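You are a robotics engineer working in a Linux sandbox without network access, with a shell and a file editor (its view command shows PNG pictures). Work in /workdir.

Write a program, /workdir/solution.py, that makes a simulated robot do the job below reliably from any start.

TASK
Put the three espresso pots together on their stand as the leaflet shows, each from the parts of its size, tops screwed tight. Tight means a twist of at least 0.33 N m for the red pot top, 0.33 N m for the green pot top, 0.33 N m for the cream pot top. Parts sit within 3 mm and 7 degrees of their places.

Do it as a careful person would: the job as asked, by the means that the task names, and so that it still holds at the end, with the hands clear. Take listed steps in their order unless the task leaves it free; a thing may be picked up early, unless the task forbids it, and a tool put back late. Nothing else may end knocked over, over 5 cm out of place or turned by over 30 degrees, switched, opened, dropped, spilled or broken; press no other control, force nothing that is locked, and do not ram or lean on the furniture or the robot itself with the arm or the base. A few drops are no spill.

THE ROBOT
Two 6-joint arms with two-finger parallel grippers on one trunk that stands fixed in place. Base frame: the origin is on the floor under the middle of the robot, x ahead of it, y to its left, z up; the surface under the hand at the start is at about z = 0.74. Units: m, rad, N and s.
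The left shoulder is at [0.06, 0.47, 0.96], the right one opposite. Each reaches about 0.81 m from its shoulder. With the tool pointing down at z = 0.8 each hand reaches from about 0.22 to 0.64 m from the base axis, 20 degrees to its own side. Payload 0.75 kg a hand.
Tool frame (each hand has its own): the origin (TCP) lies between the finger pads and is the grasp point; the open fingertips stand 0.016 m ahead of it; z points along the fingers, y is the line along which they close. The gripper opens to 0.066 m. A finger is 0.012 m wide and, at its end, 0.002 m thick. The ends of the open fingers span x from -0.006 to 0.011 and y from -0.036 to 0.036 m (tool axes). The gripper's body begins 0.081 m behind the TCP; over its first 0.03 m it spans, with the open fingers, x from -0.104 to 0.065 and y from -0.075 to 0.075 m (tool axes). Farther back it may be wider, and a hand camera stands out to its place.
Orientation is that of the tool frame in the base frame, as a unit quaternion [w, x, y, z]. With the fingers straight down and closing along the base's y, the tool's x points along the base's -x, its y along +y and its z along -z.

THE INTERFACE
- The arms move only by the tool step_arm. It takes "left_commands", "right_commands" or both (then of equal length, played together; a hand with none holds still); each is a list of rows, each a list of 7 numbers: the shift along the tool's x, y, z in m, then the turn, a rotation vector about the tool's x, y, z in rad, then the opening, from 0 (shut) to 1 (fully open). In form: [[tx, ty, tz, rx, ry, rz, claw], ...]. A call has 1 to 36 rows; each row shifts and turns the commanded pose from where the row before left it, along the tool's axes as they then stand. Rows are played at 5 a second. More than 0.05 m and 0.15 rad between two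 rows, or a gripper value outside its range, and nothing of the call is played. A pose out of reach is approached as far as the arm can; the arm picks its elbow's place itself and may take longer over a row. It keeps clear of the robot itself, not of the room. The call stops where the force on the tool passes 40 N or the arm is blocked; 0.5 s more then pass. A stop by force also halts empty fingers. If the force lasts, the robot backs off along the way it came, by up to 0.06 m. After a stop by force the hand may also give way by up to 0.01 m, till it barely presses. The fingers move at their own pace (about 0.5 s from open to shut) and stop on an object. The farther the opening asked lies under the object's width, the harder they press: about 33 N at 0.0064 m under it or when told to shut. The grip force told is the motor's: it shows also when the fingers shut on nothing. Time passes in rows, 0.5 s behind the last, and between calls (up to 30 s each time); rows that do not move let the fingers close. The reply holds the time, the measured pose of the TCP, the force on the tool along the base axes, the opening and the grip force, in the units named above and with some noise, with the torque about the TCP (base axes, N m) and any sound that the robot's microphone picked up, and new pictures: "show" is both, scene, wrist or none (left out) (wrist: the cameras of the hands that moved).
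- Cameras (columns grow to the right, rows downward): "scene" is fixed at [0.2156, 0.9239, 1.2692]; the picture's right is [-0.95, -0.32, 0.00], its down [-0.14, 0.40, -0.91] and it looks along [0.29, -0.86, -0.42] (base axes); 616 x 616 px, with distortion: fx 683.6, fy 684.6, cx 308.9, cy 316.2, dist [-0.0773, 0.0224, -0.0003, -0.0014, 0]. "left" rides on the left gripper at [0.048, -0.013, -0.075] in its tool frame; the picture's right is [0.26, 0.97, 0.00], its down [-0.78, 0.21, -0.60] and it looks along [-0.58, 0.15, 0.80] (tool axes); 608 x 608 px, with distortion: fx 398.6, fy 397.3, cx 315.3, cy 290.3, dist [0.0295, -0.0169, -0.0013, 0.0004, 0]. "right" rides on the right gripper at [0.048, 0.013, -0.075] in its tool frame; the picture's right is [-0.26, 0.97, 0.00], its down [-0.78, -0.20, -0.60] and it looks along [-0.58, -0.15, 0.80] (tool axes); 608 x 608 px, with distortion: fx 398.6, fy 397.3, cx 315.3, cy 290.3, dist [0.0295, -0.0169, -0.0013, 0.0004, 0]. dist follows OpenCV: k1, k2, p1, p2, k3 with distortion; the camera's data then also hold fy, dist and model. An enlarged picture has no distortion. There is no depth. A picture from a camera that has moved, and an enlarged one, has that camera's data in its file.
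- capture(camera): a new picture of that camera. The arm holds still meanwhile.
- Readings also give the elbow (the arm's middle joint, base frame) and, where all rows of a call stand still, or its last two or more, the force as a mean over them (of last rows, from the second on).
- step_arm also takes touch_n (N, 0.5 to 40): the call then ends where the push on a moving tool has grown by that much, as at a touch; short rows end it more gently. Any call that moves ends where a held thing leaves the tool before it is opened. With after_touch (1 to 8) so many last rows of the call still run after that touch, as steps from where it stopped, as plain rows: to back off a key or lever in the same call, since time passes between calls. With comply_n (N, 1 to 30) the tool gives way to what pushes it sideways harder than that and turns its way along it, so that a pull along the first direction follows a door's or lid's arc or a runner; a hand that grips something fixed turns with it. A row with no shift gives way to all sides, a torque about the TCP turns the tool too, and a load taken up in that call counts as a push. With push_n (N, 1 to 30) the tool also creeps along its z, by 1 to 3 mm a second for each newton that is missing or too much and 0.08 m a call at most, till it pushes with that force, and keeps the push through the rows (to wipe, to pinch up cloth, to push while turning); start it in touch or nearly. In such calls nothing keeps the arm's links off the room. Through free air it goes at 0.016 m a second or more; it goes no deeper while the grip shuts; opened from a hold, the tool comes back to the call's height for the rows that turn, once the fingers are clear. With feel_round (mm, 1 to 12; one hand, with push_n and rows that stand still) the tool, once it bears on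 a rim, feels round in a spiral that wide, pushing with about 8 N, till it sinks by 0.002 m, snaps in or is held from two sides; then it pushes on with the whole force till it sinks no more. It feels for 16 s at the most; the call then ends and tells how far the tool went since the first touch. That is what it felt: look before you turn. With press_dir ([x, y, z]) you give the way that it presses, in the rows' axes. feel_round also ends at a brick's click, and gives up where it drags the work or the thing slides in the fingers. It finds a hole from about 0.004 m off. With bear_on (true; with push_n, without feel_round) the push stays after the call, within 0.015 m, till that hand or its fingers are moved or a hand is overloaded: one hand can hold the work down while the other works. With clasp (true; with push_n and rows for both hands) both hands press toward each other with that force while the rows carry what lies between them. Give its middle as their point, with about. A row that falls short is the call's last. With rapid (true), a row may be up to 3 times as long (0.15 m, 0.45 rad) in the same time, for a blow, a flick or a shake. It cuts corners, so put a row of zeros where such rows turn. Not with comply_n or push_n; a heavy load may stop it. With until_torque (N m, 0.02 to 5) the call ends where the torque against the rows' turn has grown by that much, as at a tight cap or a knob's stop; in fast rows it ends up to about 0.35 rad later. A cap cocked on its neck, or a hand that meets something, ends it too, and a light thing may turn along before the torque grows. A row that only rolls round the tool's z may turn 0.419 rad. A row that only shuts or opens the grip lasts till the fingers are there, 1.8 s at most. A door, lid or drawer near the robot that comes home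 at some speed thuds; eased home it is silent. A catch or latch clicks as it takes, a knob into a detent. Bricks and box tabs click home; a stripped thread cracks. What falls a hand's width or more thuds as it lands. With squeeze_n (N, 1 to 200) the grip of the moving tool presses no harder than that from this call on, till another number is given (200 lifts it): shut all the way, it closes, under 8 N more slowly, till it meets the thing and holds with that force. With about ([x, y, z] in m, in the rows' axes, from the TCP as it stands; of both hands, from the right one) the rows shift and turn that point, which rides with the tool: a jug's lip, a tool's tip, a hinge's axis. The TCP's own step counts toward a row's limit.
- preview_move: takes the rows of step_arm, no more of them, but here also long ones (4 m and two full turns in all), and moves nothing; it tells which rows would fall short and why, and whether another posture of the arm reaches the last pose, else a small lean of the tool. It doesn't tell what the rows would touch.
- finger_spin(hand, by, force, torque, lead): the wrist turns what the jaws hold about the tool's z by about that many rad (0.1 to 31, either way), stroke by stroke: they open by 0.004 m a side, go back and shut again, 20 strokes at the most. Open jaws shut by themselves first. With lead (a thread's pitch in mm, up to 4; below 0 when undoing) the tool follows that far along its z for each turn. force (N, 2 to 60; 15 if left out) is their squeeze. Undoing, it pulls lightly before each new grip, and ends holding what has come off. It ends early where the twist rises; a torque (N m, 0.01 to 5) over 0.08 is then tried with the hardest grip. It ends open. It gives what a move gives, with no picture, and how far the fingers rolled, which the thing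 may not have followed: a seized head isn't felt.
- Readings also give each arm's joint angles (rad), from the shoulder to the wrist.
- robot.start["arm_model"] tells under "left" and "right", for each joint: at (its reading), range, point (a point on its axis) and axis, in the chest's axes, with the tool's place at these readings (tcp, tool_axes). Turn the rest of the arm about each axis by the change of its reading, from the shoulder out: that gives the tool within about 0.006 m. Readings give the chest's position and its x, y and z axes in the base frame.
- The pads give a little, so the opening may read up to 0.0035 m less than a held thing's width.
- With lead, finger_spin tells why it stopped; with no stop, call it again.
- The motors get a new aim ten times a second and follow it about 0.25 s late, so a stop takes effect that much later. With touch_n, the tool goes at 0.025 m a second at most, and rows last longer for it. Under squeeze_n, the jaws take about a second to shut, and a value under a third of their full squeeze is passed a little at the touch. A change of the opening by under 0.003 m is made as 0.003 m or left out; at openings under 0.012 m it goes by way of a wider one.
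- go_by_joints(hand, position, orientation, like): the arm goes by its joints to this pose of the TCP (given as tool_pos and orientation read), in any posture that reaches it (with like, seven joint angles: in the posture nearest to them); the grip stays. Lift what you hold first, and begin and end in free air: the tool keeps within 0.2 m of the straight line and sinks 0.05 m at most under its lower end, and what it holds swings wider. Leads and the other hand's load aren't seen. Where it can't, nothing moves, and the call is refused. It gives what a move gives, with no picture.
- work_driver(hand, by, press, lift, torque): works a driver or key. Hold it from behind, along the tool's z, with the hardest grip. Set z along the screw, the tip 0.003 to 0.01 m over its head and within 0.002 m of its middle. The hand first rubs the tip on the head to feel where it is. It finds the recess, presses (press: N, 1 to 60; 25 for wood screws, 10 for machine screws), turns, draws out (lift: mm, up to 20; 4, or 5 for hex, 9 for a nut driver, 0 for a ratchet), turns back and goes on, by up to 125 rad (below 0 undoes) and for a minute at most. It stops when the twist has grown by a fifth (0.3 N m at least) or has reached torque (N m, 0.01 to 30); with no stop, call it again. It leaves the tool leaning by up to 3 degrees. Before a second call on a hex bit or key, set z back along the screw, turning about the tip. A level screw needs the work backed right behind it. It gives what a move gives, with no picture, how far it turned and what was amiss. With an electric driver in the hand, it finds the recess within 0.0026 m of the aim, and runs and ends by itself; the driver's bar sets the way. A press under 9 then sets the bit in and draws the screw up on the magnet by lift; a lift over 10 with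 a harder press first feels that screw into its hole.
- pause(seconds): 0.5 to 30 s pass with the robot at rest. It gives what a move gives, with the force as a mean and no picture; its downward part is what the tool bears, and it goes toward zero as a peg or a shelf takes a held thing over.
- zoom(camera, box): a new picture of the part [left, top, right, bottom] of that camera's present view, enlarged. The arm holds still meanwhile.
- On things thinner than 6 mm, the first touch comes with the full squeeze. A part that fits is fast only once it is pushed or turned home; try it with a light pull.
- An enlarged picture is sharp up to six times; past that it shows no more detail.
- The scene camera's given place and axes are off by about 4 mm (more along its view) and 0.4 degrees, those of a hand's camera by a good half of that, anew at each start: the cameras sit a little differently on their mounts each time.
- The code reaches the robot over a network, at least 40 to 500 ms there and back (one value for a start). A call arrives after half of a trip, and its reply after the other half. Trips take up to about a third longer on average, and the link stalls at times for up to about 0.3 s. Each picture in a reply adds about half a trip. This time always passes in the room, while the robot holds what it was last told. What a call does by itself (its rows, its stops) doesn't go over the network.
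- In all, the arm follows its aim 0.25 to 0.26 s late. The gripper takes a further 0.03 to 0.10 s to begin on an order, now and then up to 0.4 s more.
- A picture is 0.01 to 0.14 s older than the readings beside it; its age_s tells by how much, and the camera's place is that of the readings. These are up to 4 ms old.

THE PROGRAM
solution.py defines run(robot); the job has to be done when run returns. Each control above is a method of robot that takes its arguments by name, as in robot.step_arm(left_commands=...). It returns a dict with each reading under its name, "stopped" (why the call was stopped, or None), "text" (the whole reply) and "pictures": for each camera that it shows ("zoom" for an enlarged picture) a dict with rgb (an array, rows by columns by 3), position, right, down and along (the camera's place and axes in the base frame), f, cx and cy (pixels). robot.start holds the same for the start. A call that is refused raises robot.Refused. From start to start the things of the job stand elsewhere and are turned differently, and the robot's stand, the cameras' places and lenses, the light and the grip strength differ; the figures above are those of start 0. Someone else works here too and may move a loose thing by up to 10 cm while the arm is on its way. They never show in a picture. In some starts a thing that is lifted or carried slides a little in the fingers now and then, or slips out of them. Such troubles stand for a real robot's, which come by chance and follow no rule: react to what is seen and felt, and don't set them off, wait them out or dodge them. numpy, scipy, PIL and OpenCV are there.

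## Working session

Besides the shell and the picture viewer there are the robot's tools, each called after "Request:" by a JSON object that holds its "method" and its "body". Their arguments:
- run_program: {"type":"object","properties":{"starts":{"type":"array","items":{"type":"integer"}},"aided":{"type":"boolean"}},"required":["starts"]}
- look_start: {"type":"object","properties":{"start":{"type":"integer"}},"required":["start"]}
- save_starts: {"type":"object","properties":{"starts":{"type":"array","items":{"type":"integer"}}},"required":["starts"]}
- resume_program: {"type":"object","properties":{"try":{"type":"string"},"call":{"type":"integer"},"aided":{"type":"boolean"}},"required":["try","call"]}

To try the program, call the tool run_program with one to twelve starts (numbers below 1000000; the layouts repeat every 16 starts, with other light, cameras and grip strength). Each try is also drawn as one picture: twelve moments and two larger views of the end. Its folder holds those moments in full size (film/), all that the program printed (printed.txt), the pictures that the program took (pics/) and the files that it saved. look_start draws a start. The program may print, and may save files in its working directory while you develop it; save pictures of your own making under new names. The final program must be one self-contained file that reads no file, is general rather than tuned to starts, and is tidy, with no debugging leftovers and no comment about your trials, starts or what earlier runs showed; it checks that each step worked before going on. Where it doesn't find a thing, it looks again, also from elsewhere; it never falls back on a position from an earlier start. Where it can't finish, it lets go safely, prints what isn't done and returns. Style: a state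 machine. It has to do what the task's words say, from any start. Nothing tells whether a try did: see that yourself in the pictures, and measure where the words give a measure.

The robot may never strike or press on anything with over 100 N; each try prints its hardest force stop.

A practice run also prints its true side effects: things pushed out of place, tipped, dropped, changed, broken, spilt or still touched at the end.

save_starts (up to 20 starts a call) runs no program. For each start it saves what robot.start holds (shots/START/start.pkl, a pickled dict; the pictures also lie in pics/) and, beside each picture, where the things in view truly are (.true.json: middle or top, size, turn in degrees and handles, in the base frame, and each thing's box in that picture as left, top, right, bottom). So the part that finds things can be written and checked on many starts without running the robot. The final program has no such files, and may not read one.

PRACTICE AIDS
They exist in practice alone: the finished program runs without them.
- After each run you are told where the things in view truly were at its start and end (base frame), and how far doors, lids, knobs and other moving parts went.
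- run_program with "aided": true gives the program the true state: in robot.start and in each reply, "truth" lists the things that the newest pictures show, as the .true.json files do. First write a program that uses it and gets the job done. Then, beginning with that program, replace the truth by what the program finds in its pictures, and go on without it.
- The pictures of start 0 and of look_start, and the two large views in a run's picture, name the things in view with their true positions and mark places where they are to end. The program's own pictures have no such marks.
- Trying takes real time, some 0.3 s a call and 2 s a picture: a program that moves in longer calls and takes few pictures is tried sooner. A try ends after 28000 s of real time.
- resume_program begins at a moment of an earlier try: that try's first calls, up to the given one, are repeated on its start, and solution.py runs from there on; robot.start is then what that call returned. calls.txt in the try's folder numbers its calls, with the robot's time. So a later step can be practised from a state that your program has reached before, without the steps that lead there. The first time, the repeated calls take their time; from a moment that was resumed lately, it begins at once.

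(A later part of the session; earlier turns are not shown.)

View /workdir/v/a.png

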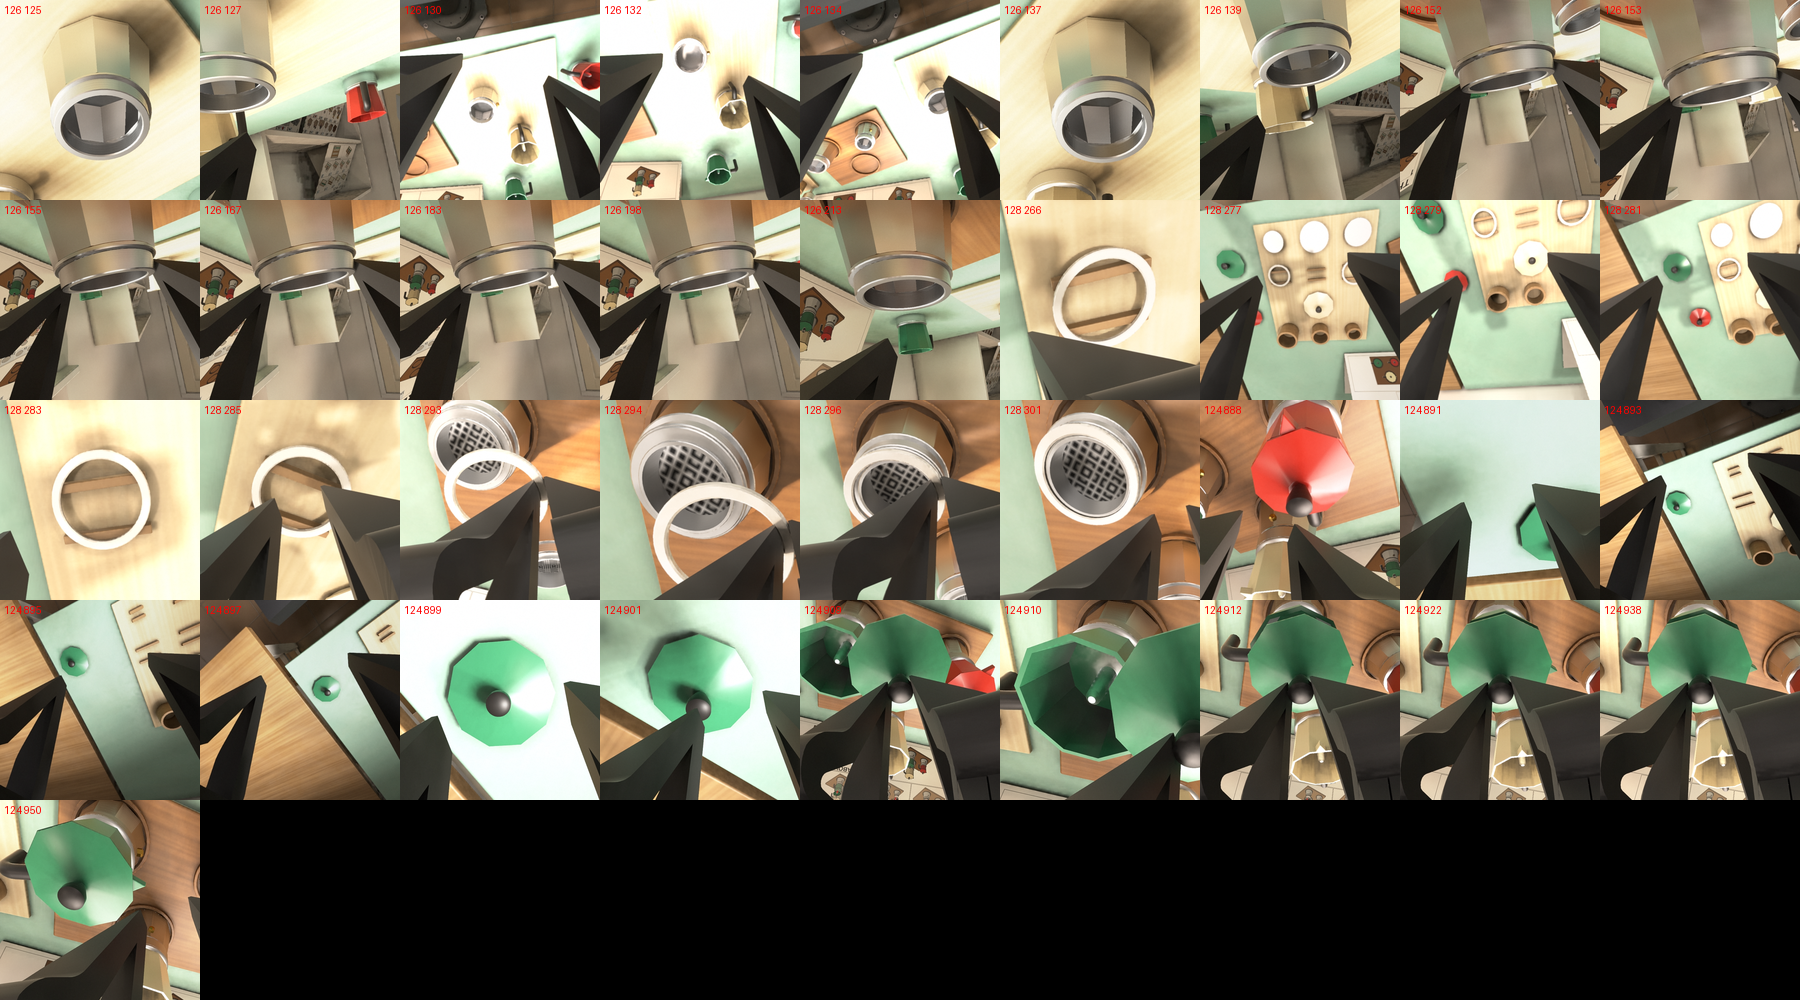

